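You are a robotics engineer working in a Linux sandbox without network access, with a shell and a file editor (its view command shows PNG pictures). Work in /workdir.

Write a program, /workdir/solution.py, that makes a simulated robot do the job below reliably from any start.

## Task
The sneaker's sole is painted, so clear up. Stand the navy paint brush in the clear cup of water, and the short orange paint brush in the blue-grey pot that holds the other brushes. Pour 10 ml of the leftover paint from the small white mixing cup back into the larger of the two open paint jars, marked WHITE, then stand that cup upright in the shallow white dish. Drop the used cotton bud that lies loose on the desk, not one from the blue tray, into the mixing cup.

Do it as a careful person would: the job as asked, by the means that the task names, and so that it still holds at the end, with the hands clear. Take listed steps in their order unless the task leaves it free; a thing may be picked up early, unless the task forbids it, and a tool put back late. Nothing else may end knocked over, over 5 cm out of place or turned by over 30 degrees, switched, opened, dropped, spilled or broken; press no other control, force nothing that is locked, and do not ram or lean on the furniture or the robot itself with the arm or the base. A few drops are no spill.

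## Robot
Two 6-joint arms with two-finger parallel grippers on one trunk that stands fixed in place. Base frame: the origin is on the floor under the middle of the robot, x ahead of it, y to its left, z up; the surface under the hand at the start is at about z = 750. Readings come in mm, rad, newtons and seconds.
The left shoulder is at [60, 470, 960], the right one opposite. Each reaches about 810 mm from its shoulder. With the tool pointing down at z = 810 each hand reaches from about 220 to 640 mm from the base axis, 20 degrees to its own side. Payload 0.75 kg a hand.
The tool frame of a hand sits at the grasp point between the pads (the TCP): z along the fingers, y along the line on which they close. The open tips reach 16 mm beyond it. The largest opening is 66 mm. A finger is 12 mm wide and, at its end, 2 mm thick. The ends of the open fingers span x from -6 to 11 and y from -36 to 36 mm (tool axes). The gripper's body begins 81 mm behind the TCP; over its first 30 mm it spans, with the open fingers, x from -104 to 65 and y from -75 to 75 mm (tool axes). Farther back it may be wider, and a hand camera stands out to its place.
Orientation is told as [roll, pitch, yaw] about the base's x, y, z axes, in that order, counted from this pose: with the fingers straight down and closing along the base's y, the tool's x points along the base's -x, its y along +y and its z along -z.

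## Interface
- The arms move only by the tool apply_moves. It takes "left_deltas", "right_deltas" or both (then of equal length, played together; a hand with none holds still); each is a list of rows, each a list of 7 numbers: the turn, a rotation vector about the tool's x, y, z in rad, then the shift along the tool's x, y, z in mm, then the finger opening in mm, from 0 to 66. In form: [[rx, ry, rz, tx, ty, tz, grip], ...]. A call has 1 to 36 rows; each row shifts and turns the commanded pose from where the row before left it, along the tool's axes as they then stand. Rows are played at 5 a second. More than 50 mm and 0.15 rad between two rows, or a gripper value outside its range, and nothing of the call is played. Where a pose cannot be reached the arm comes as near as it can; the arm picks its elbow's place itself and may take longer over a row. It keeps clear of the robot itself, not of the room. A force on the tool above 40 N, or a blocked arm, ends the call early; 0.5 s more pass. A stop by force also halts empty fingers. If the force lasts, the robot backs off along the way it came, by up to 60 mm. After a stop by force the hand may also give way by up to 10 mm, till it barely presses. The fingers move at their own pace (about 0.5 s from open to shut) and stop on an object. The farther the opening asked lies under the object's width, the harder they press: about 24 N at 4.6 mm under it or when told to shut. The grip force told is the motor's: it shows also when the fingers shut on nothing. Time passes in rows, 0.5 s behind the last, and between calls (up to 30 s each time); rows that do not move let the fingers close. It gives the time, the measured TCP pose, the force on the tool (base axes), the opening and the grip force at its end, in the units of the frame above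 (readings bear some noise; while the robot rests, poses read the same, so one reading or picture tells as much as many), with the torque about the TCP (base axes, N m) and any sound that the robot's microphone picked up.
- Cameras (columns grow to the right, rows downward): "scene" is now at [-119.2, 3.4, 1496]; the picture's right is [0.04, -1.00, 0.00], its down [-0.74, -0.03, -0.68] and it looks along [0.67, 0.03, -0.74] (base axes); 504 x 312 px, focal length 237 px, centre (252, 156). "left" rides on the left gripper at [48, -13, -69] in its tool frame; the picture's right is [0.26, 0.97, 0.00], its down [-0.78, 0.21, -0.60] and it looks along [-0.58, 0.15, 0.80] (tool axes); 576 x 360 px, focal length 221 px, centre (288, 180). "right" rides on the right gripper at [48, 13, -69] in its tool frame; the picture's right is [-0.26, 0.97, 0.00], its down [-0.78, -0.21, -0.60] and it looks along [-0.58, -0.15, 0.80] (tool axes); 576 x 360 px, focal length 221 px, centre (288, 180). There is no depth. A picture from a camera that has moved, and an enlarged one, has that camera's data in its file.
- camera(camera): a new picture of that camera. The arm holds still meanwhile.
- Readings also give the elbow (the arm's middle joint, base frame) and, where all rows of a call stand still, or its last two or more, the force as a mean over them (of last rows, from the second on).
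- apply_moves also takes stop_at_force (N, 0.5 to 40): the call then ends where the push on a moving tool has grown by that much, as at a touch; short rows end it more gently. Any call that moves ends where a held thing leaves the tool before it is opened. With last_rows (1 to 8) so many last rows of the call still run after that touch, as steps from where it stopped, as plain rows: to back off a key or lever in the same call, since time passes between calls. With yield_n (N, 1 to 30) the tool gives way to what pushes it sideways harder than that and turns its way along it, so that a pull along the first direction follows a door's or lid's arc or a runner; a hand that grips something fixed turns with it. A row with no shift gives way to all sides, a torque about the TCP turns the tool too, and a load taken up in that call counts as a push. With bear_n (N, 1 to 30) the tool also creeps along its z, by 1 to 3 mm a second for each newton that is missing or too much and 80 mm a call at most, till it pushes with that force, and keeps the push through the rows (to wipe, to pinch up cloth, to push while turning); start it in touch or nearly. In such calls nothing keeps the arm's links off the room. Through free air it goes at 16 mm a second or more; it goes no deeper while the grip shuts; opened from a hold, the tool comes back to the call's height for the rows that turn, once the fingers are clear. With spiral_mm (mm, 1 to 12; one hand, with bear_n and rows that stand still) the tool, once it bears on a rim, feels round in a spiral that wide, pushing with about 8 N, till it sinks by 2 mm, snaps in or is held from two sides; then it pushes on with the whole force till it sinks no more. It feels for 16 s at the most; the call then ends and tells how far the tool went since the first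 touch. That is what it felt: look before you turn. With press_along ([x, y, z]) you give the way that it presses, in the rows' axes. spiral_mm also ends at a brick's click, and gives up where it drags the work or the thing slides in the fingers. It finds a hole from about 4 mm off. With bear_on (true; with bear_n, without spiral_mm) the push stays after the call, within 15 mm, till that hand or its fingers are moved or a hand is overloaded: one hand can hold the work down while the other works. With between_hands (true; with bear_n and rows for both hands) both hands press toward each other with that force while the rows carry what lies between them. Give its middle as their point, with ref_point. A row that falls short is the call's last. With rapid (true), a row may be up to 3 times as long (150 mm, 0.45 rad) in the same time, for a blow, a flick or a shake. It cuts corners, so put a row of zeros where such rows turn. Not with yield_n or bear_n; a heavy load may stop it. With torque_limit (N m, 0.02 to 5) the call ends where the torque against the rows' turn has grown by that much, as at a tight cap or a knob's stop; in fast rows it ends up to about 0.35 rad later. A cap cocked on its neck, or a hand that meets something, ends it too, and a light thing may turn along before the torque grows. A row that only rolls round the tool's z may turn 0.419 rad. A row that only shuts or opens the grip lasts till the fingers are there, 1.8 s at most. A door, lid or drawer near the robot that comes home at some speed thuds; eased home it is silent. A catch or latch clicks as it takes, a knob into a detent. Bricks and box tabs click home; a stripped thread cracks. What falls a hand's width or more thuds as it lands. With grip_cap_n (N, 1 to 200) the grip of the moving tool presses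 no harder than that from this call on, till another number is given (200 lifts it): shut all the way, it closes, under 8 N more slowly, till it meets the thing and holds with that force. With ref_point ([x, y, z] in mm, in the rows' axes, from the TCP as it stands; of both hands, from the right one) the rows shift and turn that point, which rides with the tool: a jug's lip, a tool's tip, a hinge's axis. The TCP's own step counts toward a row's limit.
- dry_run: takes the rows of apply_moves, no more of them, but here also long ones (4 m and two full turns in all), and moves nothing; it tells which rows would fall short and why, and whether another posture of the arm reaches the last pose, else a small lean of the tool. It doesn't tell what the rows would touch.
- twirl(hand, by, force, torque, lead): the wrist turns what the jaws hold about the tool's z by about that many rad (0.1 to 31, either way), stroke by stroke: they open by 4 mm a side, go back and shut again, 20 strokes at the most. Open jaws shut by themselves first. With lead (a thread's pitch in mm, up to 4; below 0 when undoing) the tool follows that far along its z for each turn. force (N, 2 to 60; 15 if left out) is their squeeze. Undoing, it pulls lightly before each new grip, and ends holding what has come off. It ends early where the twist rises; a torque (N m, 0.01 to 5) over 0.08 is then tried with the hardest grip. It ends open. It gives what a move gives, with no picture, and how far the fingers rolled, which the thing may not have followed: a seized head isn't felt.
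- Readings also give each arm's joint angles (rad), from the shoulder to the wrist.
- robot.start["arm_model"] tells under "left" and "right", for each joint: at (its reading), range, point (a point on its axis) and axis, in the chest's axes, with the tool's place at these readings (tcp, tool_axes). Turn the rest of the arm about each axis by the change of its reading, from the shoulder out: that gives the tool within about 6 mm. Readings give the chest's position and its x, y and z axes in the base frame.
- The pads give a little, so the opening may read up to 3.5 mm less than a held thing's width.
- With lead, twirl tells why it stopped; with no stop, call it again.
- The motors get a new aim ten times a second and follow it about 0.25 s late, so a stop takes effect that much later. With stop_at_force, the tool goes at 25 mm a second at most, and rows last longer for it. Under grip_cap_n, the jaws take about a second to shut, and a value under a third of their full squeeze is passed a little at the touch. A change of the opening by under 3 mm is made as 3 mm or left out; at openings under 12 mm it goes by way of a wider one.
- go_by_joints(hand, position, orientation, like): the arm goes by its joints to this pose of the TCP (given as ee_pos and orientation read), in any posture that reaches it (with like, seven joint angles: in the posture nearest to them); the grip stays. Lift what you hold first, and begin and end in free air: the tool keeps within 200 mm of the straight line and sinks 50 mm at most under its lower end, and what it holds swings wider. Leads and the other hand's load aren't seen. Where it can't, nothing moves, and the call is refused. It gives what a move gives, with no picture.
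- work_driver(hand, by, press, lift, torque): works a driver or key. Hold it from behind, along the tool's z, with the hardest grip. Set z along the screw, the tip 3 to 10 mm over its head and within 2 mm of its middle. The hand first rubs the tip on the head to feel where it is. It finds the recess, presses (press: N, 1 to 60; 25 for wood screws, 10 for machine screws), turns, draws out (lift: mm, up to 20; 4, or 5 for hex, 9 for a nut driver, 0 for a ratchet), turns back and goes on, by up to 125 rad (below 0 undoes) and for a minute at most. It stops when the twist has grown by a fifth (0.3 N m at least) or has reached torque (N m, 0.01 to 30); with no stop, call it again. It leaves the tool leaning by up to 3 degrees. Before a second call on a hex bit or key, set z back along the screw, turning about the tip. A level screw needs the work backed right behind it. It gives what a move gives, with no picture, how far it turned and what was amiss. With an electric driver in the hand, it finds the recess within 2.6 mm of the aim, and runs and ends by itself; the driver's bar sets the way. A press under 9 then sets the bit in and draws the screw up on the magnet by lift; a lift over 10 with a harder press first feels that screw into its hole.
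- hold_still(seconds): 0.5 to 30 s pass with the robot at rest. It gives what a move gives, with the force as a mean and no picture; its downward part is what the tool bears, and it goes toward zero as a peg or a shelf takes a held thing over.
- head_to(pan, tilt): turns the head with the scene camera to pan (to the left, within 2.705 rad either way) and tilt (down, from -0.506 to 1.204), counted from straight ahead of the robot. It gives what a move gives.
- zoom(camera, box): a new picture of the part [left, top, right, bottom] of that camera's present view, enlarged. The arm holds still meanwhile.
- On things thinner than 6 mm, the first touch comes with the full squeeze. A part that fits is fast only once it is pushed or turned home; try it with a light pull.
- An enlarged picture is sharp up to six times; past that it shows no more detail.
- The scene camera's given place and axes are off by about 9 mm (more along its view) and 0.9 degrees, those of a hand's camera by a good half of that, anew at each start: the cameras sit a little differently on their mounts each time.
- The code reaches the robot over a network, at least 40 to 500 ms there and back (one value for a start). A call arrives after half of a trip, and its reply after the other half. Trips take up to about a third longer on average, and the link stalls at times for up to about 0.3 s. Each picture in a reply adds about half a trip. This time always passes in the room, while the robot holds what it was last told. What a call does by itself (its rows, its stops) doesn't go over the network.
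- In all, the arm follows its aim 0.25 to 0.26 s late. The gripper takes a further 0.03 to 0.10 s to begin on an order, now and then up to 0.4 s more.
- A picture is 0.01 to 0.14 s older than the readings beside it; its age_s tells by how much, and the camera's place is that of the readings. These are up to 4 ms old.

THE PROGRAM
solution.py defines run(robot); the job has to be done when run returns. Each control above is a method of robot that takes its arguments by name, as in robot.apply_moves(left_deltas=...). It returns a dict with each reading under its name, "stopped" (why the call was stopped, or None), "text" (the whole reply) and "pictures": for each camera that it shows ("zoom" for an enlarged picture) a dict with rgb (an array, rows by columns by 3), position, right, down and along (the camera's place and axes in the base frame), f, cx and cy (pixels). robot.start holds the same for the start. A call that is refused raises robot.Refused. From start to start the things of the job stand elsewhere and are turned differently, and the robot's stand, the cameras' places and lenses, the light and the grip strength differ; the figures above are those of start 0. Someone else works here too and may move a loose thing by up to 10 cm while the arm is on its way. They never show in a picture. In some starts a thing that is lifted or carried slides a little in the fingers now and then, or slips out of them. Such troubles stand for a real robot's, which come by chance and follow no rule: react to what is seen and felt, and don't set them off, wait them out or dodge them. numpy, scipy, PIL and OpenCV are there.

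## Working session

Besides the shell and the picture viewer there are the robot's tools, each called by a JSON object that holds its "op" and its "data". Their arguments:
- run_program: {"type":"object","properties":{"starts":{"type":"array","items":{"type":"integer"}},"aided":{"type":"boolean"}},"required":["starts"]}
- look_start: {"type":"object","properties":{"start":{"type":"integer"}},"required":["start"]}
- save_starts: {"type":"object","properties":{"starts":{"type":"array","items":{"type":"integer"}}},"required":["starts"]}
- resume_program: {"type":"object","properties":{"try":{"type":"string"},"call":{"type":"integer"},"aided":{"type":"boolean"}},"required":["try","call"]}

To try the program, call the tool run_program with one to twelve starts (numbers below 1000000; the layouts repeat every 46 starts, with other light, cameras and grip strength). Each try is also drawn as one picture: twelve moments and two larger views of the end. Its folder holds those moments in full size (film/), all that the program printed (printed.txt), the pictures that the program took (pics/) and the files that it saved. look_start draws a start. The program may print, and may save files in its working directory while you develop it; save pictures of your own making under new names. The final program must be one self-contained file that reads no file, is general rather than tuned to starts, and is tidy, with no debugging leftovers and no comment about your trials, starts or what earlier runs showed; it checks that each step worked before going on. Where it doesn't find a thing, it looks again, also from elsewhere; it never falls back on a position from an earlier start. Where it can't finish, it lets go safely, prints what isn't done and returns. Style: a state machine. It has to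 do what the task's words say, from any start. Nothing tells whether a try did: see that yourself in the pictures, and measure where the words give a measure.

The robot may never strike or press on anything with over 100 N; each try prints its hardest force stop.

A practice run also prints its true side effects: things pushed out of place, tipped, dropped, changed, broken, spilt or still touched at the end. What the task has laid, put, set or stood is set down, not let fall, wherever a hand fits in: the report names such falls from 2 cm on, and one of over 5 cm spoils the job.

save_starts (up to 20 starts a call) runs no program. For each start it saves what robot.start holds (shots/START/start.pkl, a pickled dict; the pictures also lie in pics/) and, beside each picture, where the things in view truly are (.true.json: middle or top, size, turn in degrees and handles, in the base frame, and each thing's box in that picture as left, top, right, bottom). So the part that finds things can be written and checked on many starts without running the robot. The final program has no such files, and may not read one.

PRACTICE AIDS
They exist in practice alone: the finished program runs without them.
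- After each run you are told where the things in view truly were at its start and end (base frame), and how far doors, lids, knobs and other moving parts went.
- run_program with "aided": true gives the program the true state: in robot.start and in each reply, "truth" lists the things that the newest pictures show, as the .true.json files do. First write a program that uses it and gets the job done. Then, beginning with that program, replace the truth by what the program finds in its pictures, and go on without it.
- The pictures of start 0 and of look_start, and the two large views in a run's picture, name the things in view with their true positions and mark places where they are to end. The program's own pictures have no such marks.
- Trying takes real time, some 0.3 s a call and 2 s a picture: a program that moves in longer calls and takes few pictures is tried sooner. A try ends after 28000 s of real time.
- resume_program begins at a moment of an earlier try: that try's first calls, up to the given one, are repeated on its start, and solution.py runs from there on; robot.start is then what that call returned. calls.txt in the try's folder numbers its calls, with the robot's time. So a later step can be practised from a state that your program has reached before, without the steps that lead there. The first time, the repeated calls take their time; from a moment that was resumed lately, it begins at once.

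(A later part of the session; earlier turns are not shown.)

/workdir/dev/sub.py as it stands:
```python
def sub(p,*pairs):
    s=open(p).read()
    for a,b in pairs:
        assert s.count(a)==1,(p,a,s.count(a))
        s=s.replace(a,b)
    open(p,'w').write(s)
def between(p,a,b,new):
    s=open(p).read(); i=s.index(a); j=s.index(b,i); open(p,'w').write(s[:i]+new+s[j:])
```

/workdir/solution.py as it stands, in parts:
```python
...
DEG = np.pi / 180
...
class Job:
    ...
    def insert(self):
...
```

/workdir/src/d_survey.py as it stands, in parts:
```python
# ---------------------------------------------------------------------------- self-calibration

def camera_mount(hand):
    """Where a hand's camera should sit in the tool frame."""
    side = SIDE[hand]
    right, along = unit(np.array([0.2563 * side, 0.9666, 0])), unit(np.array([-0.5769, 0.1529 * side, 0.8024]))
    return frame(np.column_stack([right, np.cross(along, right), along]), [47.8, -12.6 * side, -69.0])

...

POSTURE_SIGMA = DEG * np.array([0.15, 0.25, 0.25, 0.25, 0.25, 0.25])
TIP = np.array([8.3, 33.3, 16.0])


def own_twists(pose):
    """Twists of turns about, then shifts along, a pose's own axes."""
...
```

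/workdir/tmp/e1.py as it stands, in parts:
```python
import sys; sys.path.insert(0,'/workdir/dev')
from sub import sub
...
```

```bash
cd /workdir && cat src/e_rig.py
```

```text
# ---------------------------------------------------------------------------- seeing and moving among the things

PARKED = {hand: frame(tool_axes(0), [300, 470 * side, 1050]) for hand, side in SIDE.items()}
NO_LOAD = np.zeros((0, 4))
PLATFORM_EDGE, PLATFORM_TOP = 182.0, 832.0   # of the slab that the arms stand on; it overhangs the desk
PLATFORM = np.array([[PLATFORM_EDGE - 1e5, 0, 1e5, 0, PLATFORM_TOP],   # as a huge cylinder, and the arms' feet on it
                     *([x, y, 100, 0, z] for x, y, z in map(shoulder, SIDE))])


def hand_balls(hand, opening):
    """Balls (x, y, z, radius) that cover a gripper in its tool frame; the first four are the fingers' ends."""
    half, side = opening / 2, SIDE[hand]
    fingers = [(2, way * (half + y), z, r) for y, z, r in ((1, 11, 6), (3, 0, 8), (7, -17, 13), (12, -40, 19),
                                                           (14, -65, 22)) for way in (1, -1)]
    rail = [(x, y, -92, 15) for x in (-12, 12) for y in (-61, -41, 41, 61)]
    case = [(0, 15, -103, 30), (0, -15, -103, 30), (50, -13 * side, -75, 15), (38, -13 * side, -100, 20),
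            (-86, 0, -116, 34), (-50, 0, -118, 27), (0, 0, -135, 42), (0, 0, -170, 38)]
    return np.array(fingers + rail + case, float)


def rod(start, end, radius):
    """A row of balls."""
    points = np.linspace(start, end, int(np.linalg.norm(np.subtract(end, start)) / 14) + 2)
    return np.column_stack([points, np.full(len(points), radius)])


ANY_BRUSHES = np.vstack([rod(30 * way + 100 * UP, 72 * way + 170 * UP, 12) for way in heading(COMPASS[::2])])


def body(thing, pose):
    """Balls that cover a stick or the mixing cup."""
    if isinstance(thing, Stick):
        return rod(*place(pose, thing.axis([-thing.length / 2, thing.length / 2])), 4)
    return rod(*place(pose, [22 * UP, 30 * UP]), thing.girth)


def hull(thing):
    """Corners of a convex body round a thing, in its own frame."""
    if isinstance(thing, Stick):
        ends = thing.axis([-thing.length / 2, thing.length / 2])
        return np.vstack([ends + [0, way * thing.thick / 2, 0] for way in (1, -1)])
    return np.vstack([thing.girth * heading(COMPASS) + thing.height * UP, 0.8 * thing.girth * heading(COMPASS)])


def clutter_columns(view):
    """Upright cylinders (x, y, radius, foot, top) wherever the picture allows for something that stands."""
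    tint = cv2.GaussianBlur(view.log, (0, 0), 1.5) - view.desk_colour(WORK_AREA)
    cloth = tint[..., 2] - tint[..., 1] > 0.35
    solid = ((np.ptp(tint, axis=2) > 0.3) | (tint.max(2) < -0.85)) & ~cloth
    solid = cv2.morphologyEx(solid.astype(np.uint8), cv2.MORPH_CLOSE, np.ones((3, 3)))
    solid = cv2.morphologyEx(solid, cv2.MORPH_OPEN, cv2.getStructuringElement(cv2.MORPH_ELLIPSE, (15, 15)))
    heights = np.arange(8, 110, 10)
    grids = [Grid([492, 0], DESK + height, (253, 640), 12) for height in heights]
    filled = np.array([view.flatten(solid, grid)[0] > 0 for grid in grids])
    counts = np.maximum(np.cumprod(filled, 0).sum(0), (np.cumprod(filled[2:], 0).sum(0) + 2) * filled[2] * filled[3])
    rows, columns = np.nonzero(counts)
    return np.column_stack([grids[0].point(rows, columns)[:, :2], np.full((len(rows), 2), [8, DESK]),
                            DESK + heights[counts[rows, columns] - 1] + 2])


def unseen_columns():
    """The same over the back of the desk, where white things would go unnoticed, and taller beyond the picture."""
    x, y = combinations(np.arange(200.0, 881, 40), np.arange(-840, 841, 40))
    beyond = (x > 780) | (np.abs(y) > 670)
    columns = np.column_stack([x, y, np.full((len(x), 2), [28, DESK]), DESK + np.where(beyond, 240, 105)])
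    return columns[beyond | (x > 520)]


class Rig:
    """The robot, with what it knows of its own errors and of the desk."""

    def __init__(self, robot):
        self.robot = robot
        self.arms = {hand: Arm(robot, hand) for hand in SIDE}
        self.survey = Survey()
        self.clutter, self.unseen = np.zeros((0, 5)), unseen_columns()
        self.standing = {POT: ANY_BRUSHES}   # vessel: balls round what stands in it, from its foot
        self.held = {}                       # hand: a thing and its pose in the tool frame
        self.shunned = []                    # tool poses at which something went wrong
        self.wide = None

    # -------- where things are

    def tool(self, hand):
        return forward(hand, self.arms[hand].q + self.survey.offsets(hand))

    def joints(self, hand, pose):
        """The readings at which the tool truly has this pose."""
        return inverse(hand, pose) - self.survey.offsets(hand)

    def load(self, hand):
        return body(*self.held[hand]) if hand in self.held else NO_LOAD

    def holds_cup(self, hand):
        return hand in self.held and self.held[hand][0] is CUP

    def obstacles(self, ignore=()):
        """Upright cylinders round everything on the desk."""
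        parts = [PLATFORM, self.clutter, self.unseen]
        for thing in self.survey.marks:
            if thing in ignore:
                continue
            spot = self.survey.spot(thing)
            if isinstance(thing, Round):
                parts.append([[*spot[:2], thing.girth, DESK, DESK + thing.height]])
                balls = self.standing.get(thing, NO_LOAD) + np.r_[spot, 0]
            else:
                balls = body(thing, lying_at(self.survey.state(thing)))
            parts.append(np.column_stack([balls[:, [0, 1, 3]], balls[:, 2] - balls[:, 3], balls[:, 2] + balls[:, 3]]))
        return np.vstack(parts)

    def balls(self, hand, q, opening):
        """Balls round the hand and the forearm at these readings."""
        tool, _, points = chain(hand, q + self.survey.offsets(hand))
        own = hand_balls(hand, opening)
        forearm = np.column_stack([np.linspace(points[3], points[2], 5), np.full(5, 42)])
        return tool, np.vstack([np.column_stack([place(tool, own[:, :3]), own[:, 3]]), forearm])

    def clearance(self, hand, q, obstacles, opening=None, load=NO_LOAD):
        """Least distance of the arm and its load from the obstacles and, but for the fingers, from the desk."""
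        tool, balls = self.balls(hand, q, self.arms[hand].grip if opening is None else opening)
        above_desk = (balls[10:, 2] - balls[10:, 3]).min() - DESK
        balls = np.vstack([balls, np.column_stack([place(tool, load[:, :3]), load[:, 3]])])
        return min(above_desk, distance_to(balls, obstacles))

    def crowding(self, hand, path, obstacles, opening, load=NO_LOAD):
        """A cost for how near the arm comes to the obstacles; infinite if too near."""
        least = np.inf
        for q in path:
            least = min(least, self.clearance(hand, q, obstacles, opening, load))
            if least < 3:
                return np.inf
        return 5 * max(0, 1 - least / 28) ** 2

    def easiest(self, hand, costs, poses, surcharge):
        """Cost and index of the best of some options, each a row of tool poses; (inf, None) if none will do.

        To an option's own cost come those for nearing the joints' ends or a shunned pose, for a
        stretched elbow, at which friction reads as a large force, and `surcharge(index, joints)`.
        """
        paths = self.joints(hand, poses)
        room = joint_room(paths).min(1)
        costs = costs + 2 * np.clip(1 - room / 0.35, 0, 1) ** 2 + 20 * np.clip(0.95 - paths[..., 2].min(1), 0, 1) ** 2
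        for pose in self.shunned:
            apart = np.linalg.norm(poses[..., :3, :] - pose[:3], axis=-2) @ [1.5, 1.5, 1.5, 1 / 100]
            costs += 5 * np.clip(1 - apart.min(1) / 2, 0, 1)
        costs[(room < 0.02) | (np.abs(np.diff(paths, axis=1)).max((1, 2), initial=0) > 1.5)] = np.inf
        best, patience = (np.inf, None), 200
        for index in np.argsort(costs):
            if costs[index] >= best[0] or patience == 0:
                break
            total = costs[index] + surcharge(index, paths[index])
            patience -= best[1] is not None
            if total < best[0]:
                best = (total, index)
        return best

    # -------- moving

    def straight(self, hand, start, end):
        distance, angle = gap(start, end)
        shares = np.linspace(0, 1, int(max(distance / 15, angle / 0.08)) + 2)
        return [self.joints(hand, pose) for pose in between(start, end, shares)]

    def leg(self, hand, start, end, level):
        """The joint path between two poses: straight for the tool if that is kept `level` or does not turn."""
        if level or gap(start, end)[1] < 0.01:
            return np.array(self.straight(hand, start, end))
        first, last = self.joints(hand, start), self.joints(hand, end)
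        return np.linspace(first, last, int(np.abs(last - first).max() / 0.07) + 2)

    def raised(self, hand, pose, height):
        """The pose lifted to that height, and drawn toward the shoulder as far as the reach demands."""
        inward = unit((shoulder(hand) - pose[:3, 3]) * [1, 1, 0])
        for back in range(0, 240, 15):
            lifted = shifted(pose, UP * max(height - pose[2, 3], 0) + inward * back)
            if self.joints(hand, lifted)[2] > JOINT_LOW[2]:
                return lifted
        return pose

    def detours(self, start, goal, level):
        """A spread of poses round the way from start to goal; `level` ones are only turned about the vertical."""
        chance = np.random.default_rng(len(self.shunned))
        for pose in between(start, goal, chance.random(150)):
            turn = chance.normal(size=3) * (1.5 * UP if level else 0.5)
            yield frame(rot(turn) @ pose[:3, :3], pose[:3, 3] + 70 * (chance.normal(size=3) + UP))

    def route(self, hand, goal, level=False):
        """A short joint path to the goal that keeps well clear of everything, by A* over a few stops."""
        start, obstacles, load = self.tool(hand), self.obstacles(), self.load(hand)

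        def room(q):
            tool = forward(hand, q + self.survey.offsets(hand))
            lowest = min([place(tool, TIP * [0, 0, 1])[2], *(place(tool, load[:, :3])[:, 2] - load[:, 3])])
            return min(self.clearance(hand, q, obstacles, load=load), lowest - DESK), tool[:3, 3]

        ends = [room(self.joints(hand, pose)) for pose in (start, goal)]
        least = min(0.0, *(joint_room(self.joints(hand, pose)) for pose in (start, goal))) - 0.05

        def toll(path):
            """What a path costs for being tight; near a tight end it may be as tight as that end."""
            if joint_room(path).min() < least or np.abs(np.diff(path, axis=0)).max() > 0.45:
                return np.inf
            worst = 0.0
            for free, spot in map(room, path):
                wanted = min(30, *(there - 3 + 0.15 * np.linalg.norm(spot - end) for there, end in ends))
                worst = max(worst, (wanted - free) / max(wanted, 12))
                if worst > 0.7:
                    return np.inf
            return 8 * worst

        stops = [start, goal] + [self.raised(hand, pose, height) for pose in (start, goal)
                                 for height in (850, 900, 960, 1030, 1120) if height > pose[2, 3] + 15]
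        stops += itertools.islice((pose for pose in self.detours(start, goal, level) if joint_room(
            self.joints(hand, pose)) > 0.05 and room(self.joints(hand, pose))[0] > 30), 40)
        joints = self.joints(hand, np.array(stops))
        apart = np.linalg.norm(joints[:, None] - joints, axis=2) + 0.15
        queue, ways = [(0.0, 0.0, 0, 0, True)], {}
        while queue and 1 not in ways:
            estimate, cost, stop, before, checked = heapq.heappop(queue)
            if stop in ways or cost == np.inf:
                continue
            path = self.leg(hand, stops[before], stops[stop], level)
            if checked:
                ways[stop] = [*ways.get(before, []), *path]
                for other in range(len(stops)):
                    further = cost + apart[stop, other]
                    heapq.heappush(queue, (further + apart[other, 1], further, other, stop, False))
            else:
                extra = toll(path)
                heapq.heappush(queue, (estimate + extra, cost + extra, stop, before, True))
        if 1 not in ways:
            self.shunned.append(goal)
            raise Trouble(f"no clear way for the {hand} arm")
        return ways[1]

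    def travel(self, hand, goal, within=None):
        """Moves round what is in the way, with the other arm parked and a held cup kept upright."""
        self.park(next(other for other in SIDE if other != hand))
        self.drive(hand, goal, within)

    def drive(self, hand, goal, within=None):
        arm, level = self.arms[hand], self.holds_cup(hand)
        path = self.route(hand, goal, level)
        arm.follow(paced(hand, path, 16 if level else 32))
        if within:
            arm.settle(path[-1], within)

    def slide(self, hand, goal, step=12, within=None):
        """Moves in a straight line."""
        arm, path = self.arms[hand], self.straight(hand, self.tool(hand), goal)
        arm.follow(paced(hand, path, step))
        if within:
            arm.settle(path[-1], within)

    def is_parked(self, hand):
        return gap(self.arms[hand].pose, PARKED[hand])[0] < 60

    def park(self, hand):
        if self.is_parked(hand):
            return
        goal = forward(hand, inverse(hand, PARKED[hand]) + self.survey.offsets(hand))
        if self.holds_cup(hand):
            self.drive(hand, frame(self.held[hand][1][:3, :3].T, goal[:3, 3]))
        else:
            self.drive(hand, goal)
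            self.arms[hand].go_afresh(PARKED[hand])

    # -------- looking

    def enlarged(self, camera, view, points, most=6.0):
        """A new picture of the part of `view` that holds these points."""
        pixels, size = view.project(points)[0], np.array(view.rgb.shape[1::-1], float)
        half = size / 2 * np.clip((np.ptp(pixels, axis=0) / size).max(), 1 / most, 1)
        middle = np.clip((pixels.min(0) + pixels.max(0)) / 2, half, size - half)
        box = np.round(np.r_[middle - half, middle + half], 1).tolist()
        return View(self.robot.zoom(camera=camera, box=box)["pictures"]["zoom"])

    def head_view(self, area, height=60):
        """The head's picture of an area up to that height, pieced together from enlarged ones."""
        wide = self.wide
        pixels, size = wide.project(area.corners(height))[0], np.array(wide.rgb.shape[1::-1])
        low, high = np.maximum(pixels.min(0), 0), np.minimum(pixels.max(0), size)
        tile = size / np.clip(round(900 / wide.f), 3, 5)
        counts = np.ceil((high - low) / tile - 0.1).clip(1).astype(int)
        origin = np.clip((low + high - counts * tile) / 2, 0, np.maximum(size - counts * tile, 0)).round()
        tiles = [[self.robot.zoom(camera="scene", box=np.r_[origin + tile * [i, j], origin + tile * [i + 1, j + 1]]
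                                  .round(1).tolist())["pictures"]["zoom"] for i in range(counts[0])]
                 for j in range(counts[1])]
        view = View({**tiles[0][0], "rgb": np.vstack([np.hstack([tile["rgb"] for tile in row]) for row in tiles])})
        shot = self.survey.new_shot("head", view.pose)
        view.pose = self.survey.camera(shot)[0]
        view.hide(np.column_stack(combinations((0, PLATFORM_EDGE), (-600, 600), PLATFORM_TOP)), 0)
        for hand, arm in self.arms.items():
            for *middle, radius in self.balls(hand, arm.q, arm.grip)[1]:
                pixel, depth = view.project(middle)
                centre = pixel.clip(-2e4, 2e4).astype(int).tolist()
                cv2.circle(view.clear, centre, int(view.f * (radius + 7) / depth), 0, -1)
        return shot, view

    def hiding(self, hand, q, points):
        """The share of these points that the arm hides from the head."""
        balls, eye = self.balls(hand, q, 0)[1], self.wide.pose[:3, 3]
        passing = np.linalg.norm(np.cross(unit(points - eye)[:, None], balls[:, :3] - eye), axis=2)
        return (passing < balls[:, 3] + 7).any(1).mean()

    def picture(self, hand):
        """The arm's readings at rest and the picture of its camera."""
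        self.arms[hand].rest()
        return self.arms[hand].q, View(self.robot.camera(camera=hand)["pictures"][hand])

    def mask_fingers(self, hand, view, opening):
        own = view.posed(self.survey.mount(hand))
        for side in (1, -1):
            own.hide(finger_corners(opening, side), 1.5)

    def mask_things(self, view):
        """Masks the opaque vessels and what stands in them, whose edges can pass for a stick."""
        for thing in self.survey.marks:
            if isinstance(thing, Round) and thing is not GLASS:
                corners = np.vstack([hull(thing), self.standing.get(thing, NO_LOAD)[:, :3]])
                view.hide(self.survey.spot(thing) + corners, 4)
        return view

    def look(self, hand, target=None, detail=None, most=3.0):
        """Looks with a hand's camera, also closer at the points `detail`; a `target` in view has to show clearly."""
        q, view = self.picture(hand)
        shot = self.survey.new_shot(hand, q)
        view.pose = self.survey.camera(shot)[0]
        views = [view] if detail is None else [view, self.enlarged(hand, view, detail, most)]
        for view in views:
            self.mask_fingers(hand, view, self.arms[hand].width)
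            if hand in self.held:
                thing, hold = self.held[hand]
                view.posed(self.survey.mount(hand)).hide(place(hold, hull(thing)), 2)
        seen = self.survey.absorb(shot, views, self.survey.landmarks(), 7.0, target)
        if target and seen[target].missing:
            raise Missing(target)
        return views

    def close_up(self, hand, vessel, most=3.0):
        """Looks at a vessel; gives the whole picture and an enlarged one."""
        return self.look(hand, vessel, self.survey.spot(vessel) + hull(vessel) * [1.3, 1.3, 1.1], most)

    def viewpoint(self, hand, spot, turn, tilt, distance):
        """A free pose from which the camera has this spot just above the fingertips, as near as can be
        to the one asked for; `turn` counts from the arm's own direction."""
        turns, tilts, extras = combinations(np.arange(-120, 121, 15) * DEG, np.arange(-30, 46, 5) * DEG,
                                            range(0, 200, 15))
        sight = unit(np.array([-0.28, 0.075 * SIDE[hand], 1.0]))
        poses = frame(tool_axes(bearing(spot - shoulder(hand)) + turns, tilts), spot,
                      camera_mount(hand)[:3, 3] + np.outer(distance + extras, sight))
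        obstacles, load = self.obstacles(), self.load(hand)
        costs = np.abs(turns - turn) + 2 * np.abs(tilts - tilt) + extras / 60
        index = self.easiest(hand, costs, poses[:, None],
                             lambda _, path: 4 * self.crowding(hand, path, obstacles, OPEN, load))[1]
        if index is None:
            raise Trouble(f"the {hand} arm has no view of {spot.round()}")
        return poses[index]

    def calibrate(self, hand, spot):
        """Finds an arm's errors from pictures of the things round this spot."""
        pictures = []
        for views in (((0, 0, 300), (70, -15, 290), (0, -30, 280), (-70, -10, 290)), ((35, 10, 360), (-35, -20, 360))):
            for turn, tilt, distance in views:
                self.travel(hand, self.viewpoint(hand, spot, turn * DEG, tilt * DEG, distance))
                pictures.append(self.picture(hand))
            self.survey.take_tips(hand, [view for _, view in pictures])
            self.survey.solve()
            for _, view in pictures:
                self.mask_fingers(hand, view, OPEN)
            for first in range(len(pictures)):
                trial, matches = self.survey.fork(), []
                for count, (q, view) in enumerate(pictures[first:] + pictures[:first]):
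                    shot = trial.new_shot(hand, q)
                    view.pose = trial.camera(shot)[0]
                    trial.align(shot, view, (9, 4, 2.5)[min(count, 2)] * DEG)
                    matches += [seen.clear for seen in trial.absorb(shot, [view], trial.landmarks()).values()
                                if seen.shown > 0.5]
                if sum(matches) >= max(9, 0.7 * len(matches)):
                    self.survey = trial
                    return
        raise Trouble(f"the {hand} camera's pictures do not fit the head's")


def outside(cylinders, middle, radius):
    """The cylinders that stand farther than this from a point."""
    return cylinders[np.linalg.norm(cylinders[:, :2] - middle[:2], axis=1) > radius]


def distance_to(balls, cylinders):
    """The least distance between balls and upright cylinders, 50 at the most; below zero where they overlap."""
    low, high = (balls[:, :2] - balls[:, 3:]).min(0) - 50, (balls[:, :2] + balls[:, 3:]).max(0) + 50
    middles, radii = cylinders[:, :2], cylinders[:, 2:3]
    near = cylinders[((middles + radii > low) & (middles - radii < high)).all(1)]
    if not len(near):
        return 50.0
    x, y, z, radius = balls.T[:, :, None]
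    aside = np.hypot(x - near[:, 0], y - near[:, 1]) - near[:, 2]
    above = np.maximum(z - near[:, 4], near[:, 3] - z)
    apart = np.hypot(np.maximum(aside, 0), np.maximum(above, 0)) + np.minimum(np.maximum(aside, above), 0)
    return min(50.0, (apart - radius).min())
```

```bash
cd /workdir && cat > tmp/e2.py <<'EOF'
import sys; sys.path.insert(0,'/workdir/dev')
from sub import sub
sub('/workdir/src/d_survey.py',('''POSTURE_SIGMA = DEG * np.array([0.15, 0.25, 0.25, 0.25, 0.25, 0.25])
TIP = np.array([8.3, 33.3, 16.0])


''',''),('''self-calibration

''','''self-calibration

POSTURE_SIGMA = DEG * np.array([0.15, 0.25, 0.25, 0.25, 0.25, 0.25])   # by which the joints' errors vary with posture
TIP = np.array([8.3, 33.3, 16.0])                                      # an open fingertip's corner in the tool frame


'''))
EOF
./py tmp/e2.py && ./mk && ./py tmp/lint.py; awk 'length>120' solution.py; grep -n "truth\|open(\|pickle\|dbg\|debug\|start [0-9]" solution.py; wc solution.py; cp solution.py old/clean_039.py; md5sum solution.py
```

```text
once: []
unused top: []
attr never read []
undefined set()
  2218  13563 111470 solution.py
57f6acf43458111d730485c5f1785be6  solution.py
```

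{"op": "run_program", "data": {"starts": [38,39,40,41,42,43,44,45]}}

```text
start 38: the program ran to its end; ended at 515 s after 344 calls; force stops 0; side effects: none; picture: runs/039_start38/film.png
truly, at the start (base frame, mm): navy paint brush middle [226.0, -300.0, 753.0], turned -93.0 degrees; rinsing cup middle [465.0, -113.0, 793.0], turned -163.0 degrees; short orange paint brush middle [285.0, -106.0, 753.0], turned 27.0 degrees; brush pot middle [505.0, -275.0, 800.0], turned 180.0 degrees; mixing cup middle [233.0, 108.0, 773.0], turned -150.0 degrees; white paint jar middle [399.0, 225.0, 771.0], turned -154.0 degrees; white paint dish middle [299.0, 386.0, 764.0], turned -154.0 degrees; cotton bud middle [474.0, 40.0, 752.0], turned 69.0 degrees; yellow paint brush middle [484.0, -269.0, 837.0], turned -178.0 degrees; red paint brush middle [485.0, -282.0, 838.0], turned 179.0 degrees; wax dauber middle [492.0, -192.0, 785.0], turned 180.0 degrees; open wax tin middle [590.0, -245.0, 760.0], turned 180.0 degrees; yellow jar cap middle [484.0, 296.0, 789.0], turned -90.0 degrees; yellow paint jar middle [484.0, 296.0, 771.0], turned -90.0 degrees; folded cleaning cloth middle [555.0, 160.0, 753.0], its own corners [[617.0, 230.0, 751.0], [610.0, 230.0, 753.0], [611.0, 226.0, 754.0], [615.0, 223.0, 756.0]], 27% lying open; middle desk drawer middle [309.0, 75.0, 633.0], slid to 0.0 (shut 0.0, open 220.0)
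truly, at the end (base frame, mm): rinsing cup middle [465.0, -113.0, 793.0], turned -163.0 degrees; brush pot middle [505.0, -275.0, 800.0], turned 180.0 degrees; mixing cup middle [315.0, 335.0, 780.0], turned -85.0 degrees; white paint jar middle [399.0, 225.0, 771.0], turned -154.0 degrees; white paint dish middle [317.0, 333.0, 764.0], turned -155.0 degrees; cotton bud middle [301.0, 345.0, 797.0], turned 151.0 degrees; black jar cap middle [486.0, 372.0, 789.0], turned -90.0 degrees; black paint jar middle [486.0, 372.0, 771.0], turned -90.0 degrees; yellow jar cap middle [484.0, 296.0, 789.0], turned -90.0 degrees; sponge middle [520.0, 580.0, 766.0]; yellow paint jar middle [484.0, 296.0, 771.0], turned -90.0 degrees; red jar cap middle [547.0, 316.0, 789.0], turned -90.0 degrees; kitchen scale tare button middle [504.0, -655.0, 769.0], slid to -0.0 (shut 0.0, open 2.0); small spray bottle middle [530.0, 720.0, 862.0], turned -150.0 degrees; red paint jar middle [547.0, 316.0, 771.0], turned -90.0 degrees; right desk drawer middle [309.0, -485.0, 633.0], slid to 0.0 (shut 0.0, open 220.0)
truly, parts that move: middle desk drawer slides from 0 (shut) to 220 (open) mm: 0 at the start, 0 to 0 on the way, 0 at the end; kitchen scale tare button slides from 0 (shut) to 2 (open) mm: -0 at the start, -0 to -0 on the way, -0 at the end; left desk drawer slides from 0 (shut) to 220 (open) mm: 0 at the start, 0 to 0 on the way, 0 at the end; right desk drawer slides from 0 (shut) to 220 (open) mm: 0 at the start, 0 to 0 on the way, 0 at the end
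by its level the jar has got 7.1 ml
not done: pour just 10 ml of paint back

start 39: the program ran to its end; ended at 972 s after 651 calls; force stops 0; side effects: none; picture: runs/039_start39/film.png
truly, at the start (base frame, mm): navy paint brush middle [299.0, -362.0, 753.0], turned 61.0 degrees; rinsing cup middle [434.0, -96.0, 793.0], turned -55.0 degrees; short orange paint brush middle [249.0, -128.0, 753.0], turned 152.0 degrees; brush pot middle [455.0, -275.0, 800.0], turned 180.0 degrees; mixing cup middle [244.0, 59.0, 773.0], turned 126.0 degrees; white paint jar middle [235.0, 150.0, 771.0], turned -160.0 degrees; white paint dish middle [383.0, 188.0, 764.0], turned 14.0 degrees; cotton bud middle [445.0, 31.0, 752.0], turned -12.0 degrees; red paint brush middle [435.0, -282.0, 838.0], turned 179.0 degrees; yellow paint brush middle [434.0, -269.0, 837.0], turned -178.0 degrees; wax dauber middle [442.0, -192.0, 785.0], turned 180.0 degrees; yellow jar cap middle [434.0, 296.0, 789.0], turned -90.0 degrees; open wax tin middle [540.0, -245.0, 760.0], turned 180.0 degrees; folded cleaning cloth middle [505.0, 160.0, 753.0], its own corners [[567.0, 230.0, 751.0], [560.0, 230.0, 753.0], [561.0, 226.0, 754.0], [565.0, 223.0, 756.0]], 27% lying open; yellow paint jar middle [434.0, 296.0, 771.0], turned -90.0 degrees; red jar cap middle [497.0, 316.0, 789.0], turned -90.0 degrees
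truly, at the end (base frame, mm): rinsing cup middle [434.0, -96.0, 793.0], turned -55.0 degrees; short orange paint brush middle [472.0, -270.0, 822.0], turned 74.0 degrees; brush pot middle [455.0, -275.0, 800.0], turned 180.0 degrees; mixing cup middle [385.0, 191.0, 780.0], turned -128.0 degrees; white paint jar middle [235.0, 150.0, 771.0], turned -160.0 degrees; white paint dish middle [383.0, 188.0, 764.0], turned 14.0 degrees; cotton bud middle [457.0, -76.0, 752.0], turned -48.0 degrees; red paint brush middle [434.0, -281.0, 837.0], turned 179.0 degrees; black jar cap middle [436.0, 372.0, 789.0], turned -90.0 degrees; yellow paint brush middle [434.0, -269.0, 837.0], turned -178.0 degrees; black paint jar middle [436.0, 372.0, 771.0], turned -90.0 degrees; yellow jar cap middle [434.0, 296.0, 789.0], turned -90.0 degrees; sponge middle [470.0, 580.0, 766.0]; yellow paint jar middle [434.0, 296.0, 771.0], turned -90.0 degrees; red jar cap middle [497.0, 316.0, 789.0], turned -90.0 degrees; kitchen scale tare button middle [454.0, -655.0, 769.0], slid to -0.0 (shut 0.0, open 2.0)
truly, parts that move: kitchen scale tare button slides from 0 (shut) to 2 (open) mm: -0 at the start, -0 to -0 on the way, -0 at the end; spare caps drawer slides from 0 (shut) to 120 (open) mm: 0 at the start, 0 to 0 on the way, 0 at the end; eyelets drawer slides from 0 (shut) to 120 (open) mm: 0 at the start, 0 to 0 on the way, 0 at the end
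by its level the jar has got 10.2 ml
trouble: the cotton bud does not show where it was expected
trouble: the cotton bud is not in the hand
trouble: the cotton bud is nowhere to be seen
trouble: the cotton bud is nowhere to be seen
not done: drop the cotton bud into the mixing cup

start 40: the program ran to its end; ended at 499 s after 334 calls; force stops 0; side effects: none; picture: runs/039_start40/film.png
truly, at the start (base frame, mm): navy paint brush middle [393.0, -373.0, 753.0], turned -93.0 degrees; rinsing cup middle [522.0, -79.0, 793.0], turned -120.0 degrees; short orange paint brush middle [283.0, -70.0, 753.0], turned -111.0 degrees; brush pot middle [555.0, -275.0, 800.0], turned 180.0 degrees; mixing cup middle [319.0, 77.0, 773.0], turned 47.0 degrees; white paint jar middle [439.0, 123.0, 771.0], turned 178.0 degrees; white paint dish middle [444.0, 257.0, 764.0], turned 57.0 degrees; cotton bud middle [540.0, 32.0, 752.0], turned -50.0 degrees; red paint brush middle [535.0, -282.0, 838.0], turned 179.0 degrees; yellow paint brush middle [534.0, -269.0, 837.0], turned -178.0 degrees; wax dauber middle [542.0, -192.0, 785.0], turned 180.0 degrees; yellow jar cap middle [534.0, 296.0, 789.0], turned -90.0 degrees; yellow paint jar middle [534.0, 296.0, 771.0], turned -90.0 degrees; folded cleaning cloth middle [605.0, 160.0, 753.0], its own corners [[667.0, 230.0, 751.0], [660.0, 230.0, 753.0], [661.0, 226.0, 754.0], [665.0, 223.0, 756.0]], 27% lying open; middle desk drawer middle [359.0, 75.0, 633.0], slid to 0.0 (shut 0.0, open 220.0); black jar cap middle [536.0, 372.0, 789.0], turned -90.0 degrees
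truly, at the end (base frame, mm): rinsing cup middle [522.0, -79.0, 793.0], turned -120.0 degrees; short orange paint brush middle [572.0, -273.0, 822.0], turned 62.0 degrees; brush pot middle [555.0, -275.0, 800.0], turned 180.0 degrees; mixing cup middle [445.0, 258.0, 780.0], turned -42.0 degrees; white paint jar middle [439.0, 123.0, 771.0], turned 178.0 degrees; white paint dish middle [444.0, 257.0, 764.0], turned 57.0 degrees; cotton bud middle [450.0, 243.0, 796.0], turned 118.0 degrees; black jar cap middle [536.0, 372.0, 789.0], turned -90.0 degrees; black paint jar middle [536.0, 372.0, 771.0], turned -90.0 degrees; yellow jar cap middle [534.0, 296.0, 789.0], turned -90.0 degrees; yellow paint jar middle [534.0, 296.0, 771.0], turned -90.0 degrees; sponge middle [570.0, 580.0, 766.0]; kitchen scale tare button middle [554.0, -655.0, 769.0], slid to -0.0 (shut 0.0, open 2.0); right desk drawer middle [359.0, -485.0, 633.0], slid to 0.0 (shut 0.0, open 220.0); red jar cap middle [597.0, 316.0, 789.0], turned -90.0 degrees; small spray bottle middle [580.0, 720.0, 862.0], turned -150.0 degrees
truly, parts that move: middle desk drawer slides from 0 (shut) to 220 (open) mm: 0 at the start, 0 to 0 on the way, 0 at the end; kitchen scale tare button slides from 0 (shut) to 2 (open) mm: -0 at the start, -0 to -0 on the way, -0 at the end; right desk drawer slides from 0 (shut) to 220 (open) mm: 0 at the start, 0 to 0 on the way, 0 at the end
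trouble: the navy brush does not show where it was expected
by its level the jar has got 11.0 ml

start 41: the program ran to its end; ended at 456 s after 310 calls; force stops 0; side effects: none; picture: runs/039_start41/film.png
truly, at the start (base frame, mm): navy paint brush middle [262.0, -246.0, 753.0], turned -45.0 degrees; rinsing cup middle [493.0, -170.0, 793.0], turned 5.0 degrees; short orange paint brush middle [390.0, -75.0, 753.0], turned 2.0 degrees; brush pot middle [505.0, -325.0, 800.0], turned 180.0 degrees; mixing cup middle [251.0, 72.0, 773.0], turned 146.0 degrees; white paint jar middle [404.0, 190.0, 771.0], turned 7.0 degrees; white paint dish middle [323.0, 286.0, 764.0], turned 125.0 degrees; cotton bud middle [519.0, -48.0, 752.0], turned -88.0 degrees; wax dauber middle [492.0, -242.0, 785.0], turned -180.0 degrees; yellow jar cap middle [484.0, 246.0, 789.0], turned -90.0 degrees; yellow paint jar middle [484.0, 246.0, 771.0], turned -90.0 degrees; black jar cap middle [486.0, 322.0, 789.0], turned -90.0 degrees; red jar cap middle [547.0, 266.0, 789.0], turned -90.0 degrees; black paint jar middle [486.0, 322.0, 771.0], turned -90.0 degrees; red paint jar middle [547.0, 266.0, 771.0], turned -90.0 degrees; folded cleaning cloth middle [555.0, 110.0, 753.0], its own corners [[617.0, 180.0, 751.0], [610.0, 181.0, 753.0], [611.0, 177.0, 754.0], [615.0, 173.0, 756.0]], 27% lying open
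truly, at the end (base frame, mm): navy paint brush middle [523.0, -180.0, 843.0], turned 164.0 degrees; rinsing cup middle [493.0, -170.0, 793.0], turned 5.0 degrees; short orange paint brush middle [521.0, -325.0, 821.0], turned 55.0 degrees; brush pot middle [505.0, -325.0, 800.0], turned 180.0 degrees; mixing cup middle [321.0, 287.0, 780.0], turned -179.0 degrees; white paint jar middle [404.0, 190.0, 771.0], turned 7.0 degrees; white paint dish middle [323.0, 286.0, 764.0], turned 125.0 degrees; cotton bud middle [325.0, 306.0, 799.0], turned -104.0 degrees; black jar cap middle [486.0, 322.0, 789.0], turned -90.0 degrees; sponge middle [520.0, 530.0, 766.0]; black paint jar middle [486.0, 322.0, 771.0], turned -90.0 degrees; small spray bottle middle [530.0, 670.0, 862.0], turned -150.0 degrees; yellow jar cap middle [484.0, 246.0, 789.0], turned -90.0 degrees; yellow paint jar middle [484.0, 246.0, 771.0], turned -90.0 degrees; wax dauber middle [492.0, -242.0, 785.0], turned -180.0 degrees; red jar cap middle [547.0, 266.0, 789.0], turned -90.0 degrees
truly, parts that move: small spray bottle trigger turns from 0 (shut) to 20 (open) degrees: -0 at the start, -0 to -0 on the way, -0 at the end; middle desk drawer slides from 0 (shut) to 220 (open) mm: 0 at the start, 0 to 0 on the way, 0 at the end; right desk drawer slides from 0 (shut) to 220 (open) mm: 0 at the start, 0 to 0 on the way, 0 at the end; left desk drawer slides from 0 (shut) to 220 (open) mm: 0 at the start, 0 to 0 on the way, 0 at the end
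trouble: the navy brush does not show where it was expected
by its level the jar has got 9.4 ml

start 42: the program ran to its end; ended at 540 s after 341 calls; force stops 0; side effects: none; picture: runs/039_start42/film.png
truly, at the start (base frame, mm): navy paint brush middle [335.0, -297.0, 753.0], turned 50.0 degrees; rinsing cup middle [491.0, -7.0, 793.0], turned -4.0 degrees; short orange paint brush middle [244.0, -52.0, 753.0], turned -112.0 degrees; brush pot middle [505.0, -225.0, 800.0], turned 180.0 degrees; mixing cup middle [265.0, 196.0, 773.0], turned 10.0 degrees; white paint jar middle [402.0, 356.0, 771.0], turned -65.0 degrees; white paint dish middle [271.0, 375.0, 764.0], turned 104.0 degrees; cotton bud middle [495.0, 82.0, 752.0], turned -9.0 degrees; yellow jar cap middle [484.0, 346.0, 789.0], turned -90.0 degrees; black jar cap middle [486.0, 422.0, 789.0], turned -90.0 degrees; red jar cap middle [547.0, 366.0, 789.0], turned -90.0 degrees; yellow paint jar middle [484.0, 346.0, 771.0], turned -90.0 degrees; black paint jar middle [486.0, 422.0, 771.0], turned -90.0 degrees; red paint jar middle [547.0, 366.0, 771.0], turned -90.0 degrees; green jar cap middle [610.0, 378.0, 789.0], turned -90.0 degrees; wax dauber middle [492.0, -142.0, 785.0], turned -180.0 degrees
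truly, at the end (base frame, mm): rinsing cup middle [491.0, -7.0, 793.0], turned -4.0 degrees; short orange paint brush middle [521.0, -223.0, 822.0], turned 59.0 degrees; brush pot middle [505.0, -225.0, 800.0], turned 180.0 degrees; mixing cup middle [272.0, 377.0, 780.0], turned 42.0 degrees; white paint jar middle [402.0, 356.0, 771.0], turned -65.0 degrees; white paint dish middle [271.0, 375.0, 764.0], turned 103.0 degrees; cotton bud middle [271.0, 393.0, 797.0], turned -85.0 degrees; black jar cap middle [486.0, 422.0, 789.0], turned -90.0 degrees; yellow jar cap middle [484.0, 346.0, 789.0], turned -90.0 degrees; black paint jar middle [486.0, 422.0, 771.0], turned -90.0 degrees; yellow paint jar middle [484.0, 346.0, 771.0], turned -90.0 degrees; kitchen scale tare button middle [504.0, -605.0, 769.0], slid to -0.0 (shut 0.0, open 2.0); red jar cap middle [547.0, 366.0, 789.0], turned -90.0 degrees; red paint jar middle [547.0, 366.0, 771.0], turned -90.0 degrees; sponge middle [520.0, 630.0, 766.0]; green jar cap middle [610.0, 378.0, 789.0], turned -90.0 degrees
truly, parts that move: kitchen scale tare button slides from 0 (shut) to 2 (open) mm: -0 at the start, -0 to -0 on the way, -0 at the end; middle desk drawer slides from 0 (shut) to 220 (open) mm: 0 at the start, 0 to 0 on the way, 0 at the end; left desk drawer slides from 0 (shut) to 220 (open) mm: 0 at the start, 0 to 0 on the way, 0 at the end
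by its level the jar has got 10.5 ml

start 43: the program ran to its end; ended at 460 s after 308 calls; force stops 0; side effects: none; picture: runs/039_start43/film.png
truly, at the start (base frame, mm): navy paint brush middle [267.0, -327.0, 753.0], turned 38.0 degrees; rinsing cup middle [497.0, -87.0, 793.0], turned 74.0 degrees; short orange paint brush middle [314.0, -150.0, 753.0], turned 171.0 degrees; brush pot middle [505.0, -325.0, 800.0], turned 180.0 degrees; mixing cup middle [397.0, -81.0, 773.0], turned 93.0 degrees; white paint jar middle [378.0, 124.0, 771.0], turned -21.0 degrees; white paint dish middle [392.0, 320.0, 764.0], turned 116.0 degrees; cotton bud middle [547.0, 10.0, 752.0], turned 148.0 degrees; yellow paint brush middle [484.0, -319.0, 837.0], turned -178.0 degrees; wax dauber middle [492.0, -242.0, 785.0], turned -180.0 degrees; yellow jar cap middle [484.0, 246.0, 789.0], turned -90.0 degrees; yellow paint jar middle [484.0, 246.0, 771.0], turned -90.0 degrees; folded cleaning cloth middle [555.0, 110.0, 753.0], its own corners [[617.0, 180.0, 751.0], [610.0, 181.0, 753.0], [611.0, 177.0, 754.0], [615.0, 173.0, 756.0]], 27% lying open; red jar cap middle [547.0, 266.0, 789.0], turned -90.0 degrees; open wax tin middle [590.0, -295.0, 760.0], turned 180.0 degrees; black jar cap middle [486.0, 322.0, 789.0], turned -90.0 degrees
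truly, at the end (base frame, mm): navy paint brush middle [524.0, -104.0, 843.0], turned 150.0 degrees; rinsing cup middle [497.0, -87.0, 793.0], turned 74.0 degrees; short orange paint brush middle [522.0, -325.0, 822.0], turned 56.0 degrees; brush pot middle [505.0, -325.0, 800.0], turned 180.0 degrees; mixing cup middle [392.0, 319.0, 780.0], turned -176.0 degrees; white paint jar middle [378.0, 124.0, 771.0], turned -21.0 degrees; white paint dish middle [392.0, 320.0, 764.0], turned 116.0 degrees; cotton bud middle [391.0, 328.0, 792.0], turned 89.0 degrees; black jar cap middle [486.0, 322.0, 789.0], turned -90.0 degrees; sponge middle [520.0, 530.0, 766.0]; small spray bottle middle [530.0, 670.0, 862.0], turned -150.0 degrees; black paint jar middle [486.0, 322.0, 771.0], turned -90.0 degrees; yellow jar cap middle [484.0, 246.0, 789.0], turned -90.0 degrees; wax dauber middle [492.0, -242.0, 785.0], turned -180.0 degrees; yellow paint jar middle [484.0, 246.0, 771.0], turned -90.0 degrees; red jar cap middle [547.0, 266.0, 789.0], turned -90.0 degrees
truly, parts that move: small spray bottle trigger turns from 0 (shut) to 20 (open) degrees: -0 at the start, -0 to -0 on the way, -0 at the end; right desk drawer slides from 0 (shut) to 220 (open) mm: 0 at the start, 0 to 0 on the way, 0 at the end
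by its level the jar has got 9.6 ml

start 44: the program ran to its end; ended at 580 s after 328 calls; force stops 0; side effects: none; picture: runs/039_start44/film.png
truly, at the start (base frame, mm): navy paint brush middle [293.0, -107.0, 753.0], turned 137.0 degrees; rinsing cup middle [494.0, -45.0, 793.0], turned 19.0 degrees; short orange paint brush middle [331.0, -4.0, 753.0], turned -174.0 degrees; brush pot middle [505.0, -225.0, 800.0], turned 180.0 degrees; mixing cup middle [367.0, 176.0, 773.0], turned 94.0 degrees; white paint jar middle [328.0, 265.0, 771.0], turned -147.0 degrees; white paint dish middle [384.0, 419.0, 764.0], turned -164.0 degrees; cotton bud middle [471.0, 53.0, 752.0], turned -165.0 degrees; yellow jar cap middle [484.0, 346.0, 789.0], turned -90.0 degrees; red paint brush middle [485.0, -232.0, 838.0], turned 179.0 degrees; yellow paint brush middle [484.0, -219.0, 837.0], turned -178.0 degrees; yellow paint jar middle [484.0, 346.0, 771.0], turned -90.0 degrees; black jar cap middle [486.0, 422.0, 789.0], turned -90.0 degrees; red jar cap middle [547.0, 366.0, 789.0], turned -90.0 degrees; black paint jar middle [486.0, 422.0, 771.0], turned -90.0 degrees; wax dauber middle [492.0, -142.0, 785.0], turned 180.0 degrees
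truly, at the end (base frame, mm): navy paint brush middle [466.0, -60.0, 843.0], turned -156.0 degrees; rinsing cup middle [494.0, -45.0, 793.0], turned 19.0 degrees; short orange paint brush middle [522.0, -225.0, 822.0], turned 57.0 degrees; brush pot middle [505.0, -225.0, 800.0], turned 180.0 degrees; mixing cup middle [384.0, 419.0, 780.0], turned 103.0 degrees; white paint jar middle [328.0, 265.0, 771.0], turned -147.0 degrees; white paint dish middle [384.0, 419.0, 764.0], turned -164.0 degrees; cotton bud middle [383.0, 438.0, 799.0], turned 89.0 degrees; black jar cap middle [486.0, 422.0, 789.0], turned -90.0 degrees; yellow jar cap middle [484.0, 346.0, 789.0], turned -90.0 degrees; black paint jar middle [486.0, 422.0, 771.0], turned -90.0 degrees; yellow paint jar middle [484.0, 346.0, 771.0], turned -90.0 degrees; kitchen scale tare button middle [504.0, -605.0, 769.0], slid to -0.0 (shut 0.0, open 2.0); red jar cap middle [547.0, 366.0, 789.0], turned -90.0 degrees; red paint jar middle [547.0, 366.0, 771.0], turned -90.0 degrees; sponge middle [520.0, 630.0, 766.0]
truly, parts that move: kitchen scale tare button slides from 0 (shut) to 2 (open) mm: -0 at the start, -0 to -0 on the way, -0 at the end; right desk drawer slides from 0 (shut) to 220 (open) mm: 0 at the start, 0 to 0 on the way, 0 at the end; middle desk drawer slides from 0 (shut) to 220 (open) mm: 0 at the start, 0 to 0 on the way, 0 at the end
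by its level the jar has got 9.8 ml

start 45: the program ran to its end; ended at 462 s after 303 calls; force stops 0; side effects: none; picture: runs/039_start45/film.png
truly, at the start (base frame, mm): navy paint brush middle [280.0, -371.0, 753.0], turned -135.0 degrees; rinsing cup middle [469.0, -75.0, 793.0], turned 134.0 degrees; short orange paint brush middle [315.0, -19.0, 753.0], turned -14.0 degrees; brush pot middle [505.0, -275.0, 800.0], turned 180.0 degrees; mixing cup middle [356.0, 162.0, 773.0], turned 124.0 degrees; white paint jar middle [383.0, 46.0, 771.0], turned 15.0 degrees; white paint dish middle [364.0, 359.0, 764.0], turned 30.0 degrees; red paint brush middle [485.0, -282.0, 838.0], turned 179.0 degrees; yellow paint brush middle [484.0, -269.0, 837.0], turned -178.0 degrees; yellow jar cap middle [484.0, 296.0, 789.0], turned -90.0 degrees; yellow paint jar middle [484.0, 296.0, 771.0], turned -90.0 degrees; wax dauber middle [492.0, -192.0, 785.0], turned 180.0 degrees; folded cleaning cloth middle [555.0, 160.0, 753.0], its own corners [[617.0, 230.0, 751.0], [610.0, 230.0, 753.0], [611.0, 226.0, 754.0], [615.0, 223.0, 756.0]], 27% lying open; black jar cap middle [486.0, 372.0, 789.0], turned -90.0 degrees; red jar cap middle [547.0, 316.0, 789.0], turned -90.0 degrees; black paint jar middle [486.0, 372.0, 771.0], turned -90.0 degrees
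truly, at the end (base frame, mm): rinsing cup middle [469.0, -75.0, 793.0], turned 134.0 degrees; brush pot middle [505.0, -275.0, 800.0], turned 180.0 degrees; mixing cup middle [363.0, 360.0, 780.0], turned 137.0 degrees; white paint jar middle [383.0, 46.0, 771.0], turned 15.0 degrees; white paint dish middle [364.0, 359.0, 764.0], turned 30.0 degrees; cotton bud middle [359.0, 367.0, 792.0], turned -62.0 degrees; black jar cap middle [486.0, 372.0, 789.0], turned -90.0 degrees; black paint jar middle [486.0, 372.0, 771.0], turned -90.0 degrees; yellow jar cap middle [484.0, 296.0, 789.0], turned -90.0 degrees; sponge middle [520.0, 580.0, 766.0]; yellow paint jar middle [484.0, 296.0, 771.0], turned -90.0 degrees; red jar cap middle [547.0, 316.0, 789.0], turned -90.0 degrees; kitchen scale tare button middle [504.0, -655.0, 769.0], slid to -0.0 (shut 0.0, open 2.0); small spray bottle middle [530.0, 720.0, 862.0], turned -150.0 degrees; red paint jar middle [547.0, 316.0, 771.0], turned -90.0 degrees; green jar cap middle [610.0, 328.0, 789.0], turned -90.0 degrees
truly, parts that move: kitchen scale tare button slides from 0 (shut) to 2 (open) mm: -0 at the start, -0 to -0 on the way, -0 at the end
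by its level the jar has got 9.5 ml
```

```bash
cd /workdir && cat tmp/idx.py tmp/m.py; ./py tmp/idx.py 039_start38 | tail -60; head -c 600 runs/039_start38/calls.txt
```

```text
import sys,glob,json,numpy as np
r=sys.argv[1]
P=[(f,json.load(open(f[:-3]+'json'))) for f in sorted(glob.glob(f'runs/{r}/pics/*.png'),key=lambda f:int(f.split('/')[-1].split('_')[0]))]
o=[];n=0
for f,j in P:
    k=f.split('/')[-1][:-4]
    if j['position'][2]>1300:
        if not n: o.append('H'+k.split('_')[0])
        n+=1
    else:
        if n: o[-1]+='x%d'%n; n=0
        o.append(k.split('_')[0]+k.split('_')[1][0]+('(%d,%d,%d)'%tuple(j['position']) if 'zoom' not in k else ''))
print(' '.join(o))
# montage of numbered pictures of a run
import sys,glob,numpy as np,cv2
from PIL import Image
T=[]
for a in sys.argv[1:]:
    if '_start' in a: r=a; continue
    f=glob.glob(f'runs/{r}/pics/{int(a):03d}_*.png')[0]; im=cv2.resize(np.array(Image.open(f).convert('RGB')),(480,300),interpolation=cv2.INTER_AREA); cv2.putText(im,r[-2:]+':'+a,(4,16),0,.55,(255,0,0),2); T.append(im)
while len(T)%3: T.append(T[0]*0)
Image.fromarray(np.vstack([np.hstack(T[i:i+3]) for i in range(0,len(T),3)])).save('tmp/a.png')
H000x1 000l(226,82,1128) 000r(284,-109,1103) H004x7 014l(334,276,1062) 018l(429,237,1067) 021l(403,238,1060) 025l(403,286,1062) H029x6 038r(298,-222,1062) 041r(357,-197,1065) 045r(360,-173,1057) 049r(363,-154,1060) H053x6 061l(223,398,938) 062z 066l(275,450,882) 067z 071l(259,337,881) 072z 076l(312,269,943) 077z 081l(395,299,901) 082z 086l(342,188,897) 087z 091l(179,193,950) 092z 096l(265,180,909) 097z 101l(167,104,904) 102z 108r(373,-171,1006) 109z 113r(391,-77,964) 114z 118r(468,-184,968) 119z 122r(440,-285,1064) 123z 129l(407,93,966) 130z 137r(230,-271,896) 155r(232,-269,908) 159r(459,-191,1004) H160x2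 169r(413,-139,1039) 170z H174x6 182l(229,363,928) 183z 186l(300,401,882) 187z 191l(268,290,884) 192z 199r(384,-76,864) 219r(383,-75,869) 224r(558,-336,1059) H225x2 234r(438,-287,1070) 235z H238x6 248l(308,145,868) 255l(307,146,880) 259l(382,389,874) 262l(382,356,913) 263z 266l(384,303,916) 267z 272l(385,233,913) 275l(385,229,913) 282l(383,357,916) 283z 287l(382,385,876) 290l(382,357,916) 291z 295l(382,300,917) 296z 300l(384,221,911) 303l(383,218,912) 310l(382,357,915) 311z 315l(347,507,863) 319l(338,479,903) 320z 323l(321,410,877) 332l(265,348,934) 333z H337x6 346l(482,128,847) 363l(476,130,851) 366l(298,333,966) H367x2 376l(267,347,970) 377z H380
1 2.0 s go_by_joints
2 3.7 s go_by_joints
3 4.9 s head_to
4 5.0 s camera
5 5.1 s zoom
6 5.2 s zoom
7 5.3 s zoom
8 5.4 s zoom
9 5.6 s zoom
10 5.7 s zoom
11 15.2 s apply_moves
12 16.3 s hold_still
13 16.3 s camera
14 20.0 s apply_moves
15 21.1 s hold_still
16 21.2 s camera
17 24.9 s apply_moves
18 26.0 s hold_still
19 26.1 s camera
20 29.7 s apply_moves
21 30.8 s hold_still
22 30.9 s camera
23 37.0 s apply_moves
24 37.8 s go_by_joints
25 37.9 s zoom
26 38.0 s zoom
27 38.1 s zoom
28 38.3 s zoom
29 38.4 s zoom
30 38.5 s zoom
31 41.8 s apply_moves
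32 42.9 s hold_still
33 42.9 s camera
34 46.6 s app
```

```bash
cd /workdir && cat tmp/sheet2.py; cat dev/rec.py; ls runs/039_start38 runs/039_start38/pics | head -30
```

```text
# per try: the hand's zoom at each verification (last one before a head overview), and the jar before/after
import sys,glob,json,numpy as np,cv2
from PIL import Image
rows=[]
for r in sys.argv[1:]:
    P=[(f,json.load(open(f[:-3]+'json'))) for f in sorted(glob.glob(f'runs/{r}/pics/*.png'),key=lambda f:int(f.split('/')[-1].split('_')[0])) if 'scene' not in f]
    rd=lambda f:np.array(Image.open(f).convert('RGB'))
    head=[j['position'][2]>1300 for f,j in P]
    ends=[i for i in range(len(P)-1) if not head[i] and all(head[i+1:i+7]) and len(head[i+1:i+7])==6 and 'zoom' in P[i][0]]
    def el(j):
        d=np.array([(288-j['cx'])/j['f'],(180-j['cy'])/j['f'],1])@np.array([j['right'],j['down'],j['along']]); return np.degrees(np.arcsin(-d[2]/np.linalg.norm(d)))
    ends=ends[-4:]
    low=[P[i][0] for i in range(ends[1],ends[2]) if not head[i] and 'zoom' in P[i][0] and el(P[i][1])<52]
    F=[P[i][0] for i in ends[:2]]+([low[0],low[max(len(low)-2,0)]] if low else [P[0][0]]*2)+[P[i][0] for i in ends[2:]]
    row=np.hstack([cv2.resize(rd(f)[:,48:528],(240,180),interpolation=cv2.INTER_AREA) for f in F]); cv2.putText(row,r,(4,16),0,.55,(255,0,0),2); rows.append(row)
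Image.fromarray(np.vstack(rows)).save('tmp/a.png')
import pickle, time
class Rec:
    def __init__(s,robot):
        s._r=robot; s.start=robot.start; s.Refused=robot.Refused; s.log=[('start',{},robot.start)]; s.tag=''; s.truth={}
        s._t(robot.start)
    def _t(s,o):
        for t in o.get('truth') or []: s.truth[t['name']]=t
    def __getattr__(s,name):
        def f(**k):
            o=getattr(s._r,name)(**k); o['tag']=s.tag; s.log.append((name,k,o)); s._t(o)
            return o
        return f
    def save(s): pickle.dump(s.log,open('log.pkl','wb'))
np.set_printoptions(precision=2,suppress=True,linewidth=200)
runs/039_start38:
calls.txt
film
film.png
pics
printed.txt
solution.py

runs/039_start38/pics:
000_left.json
000_left.png
000_right.json
000_right.png
000_scene.json
000_scene.png
004_scene.json
004_scene.png
005_zoom.json
005_zoom.png
006_zoom.json
006_zoom.png
007_zoom.json
007_zoom.png
008_zoom.json
008_zoom.png
009_zoom.json
009_zoom.png
010_zoom.json
010_zoom.png
014_left.json
```

```bash
cd /workdir && ./py tmp/m.py 039_start38 77 82 87 92 97 102 263 267 272 275 283 291 296 303 311 
```

```text
(no output)
```

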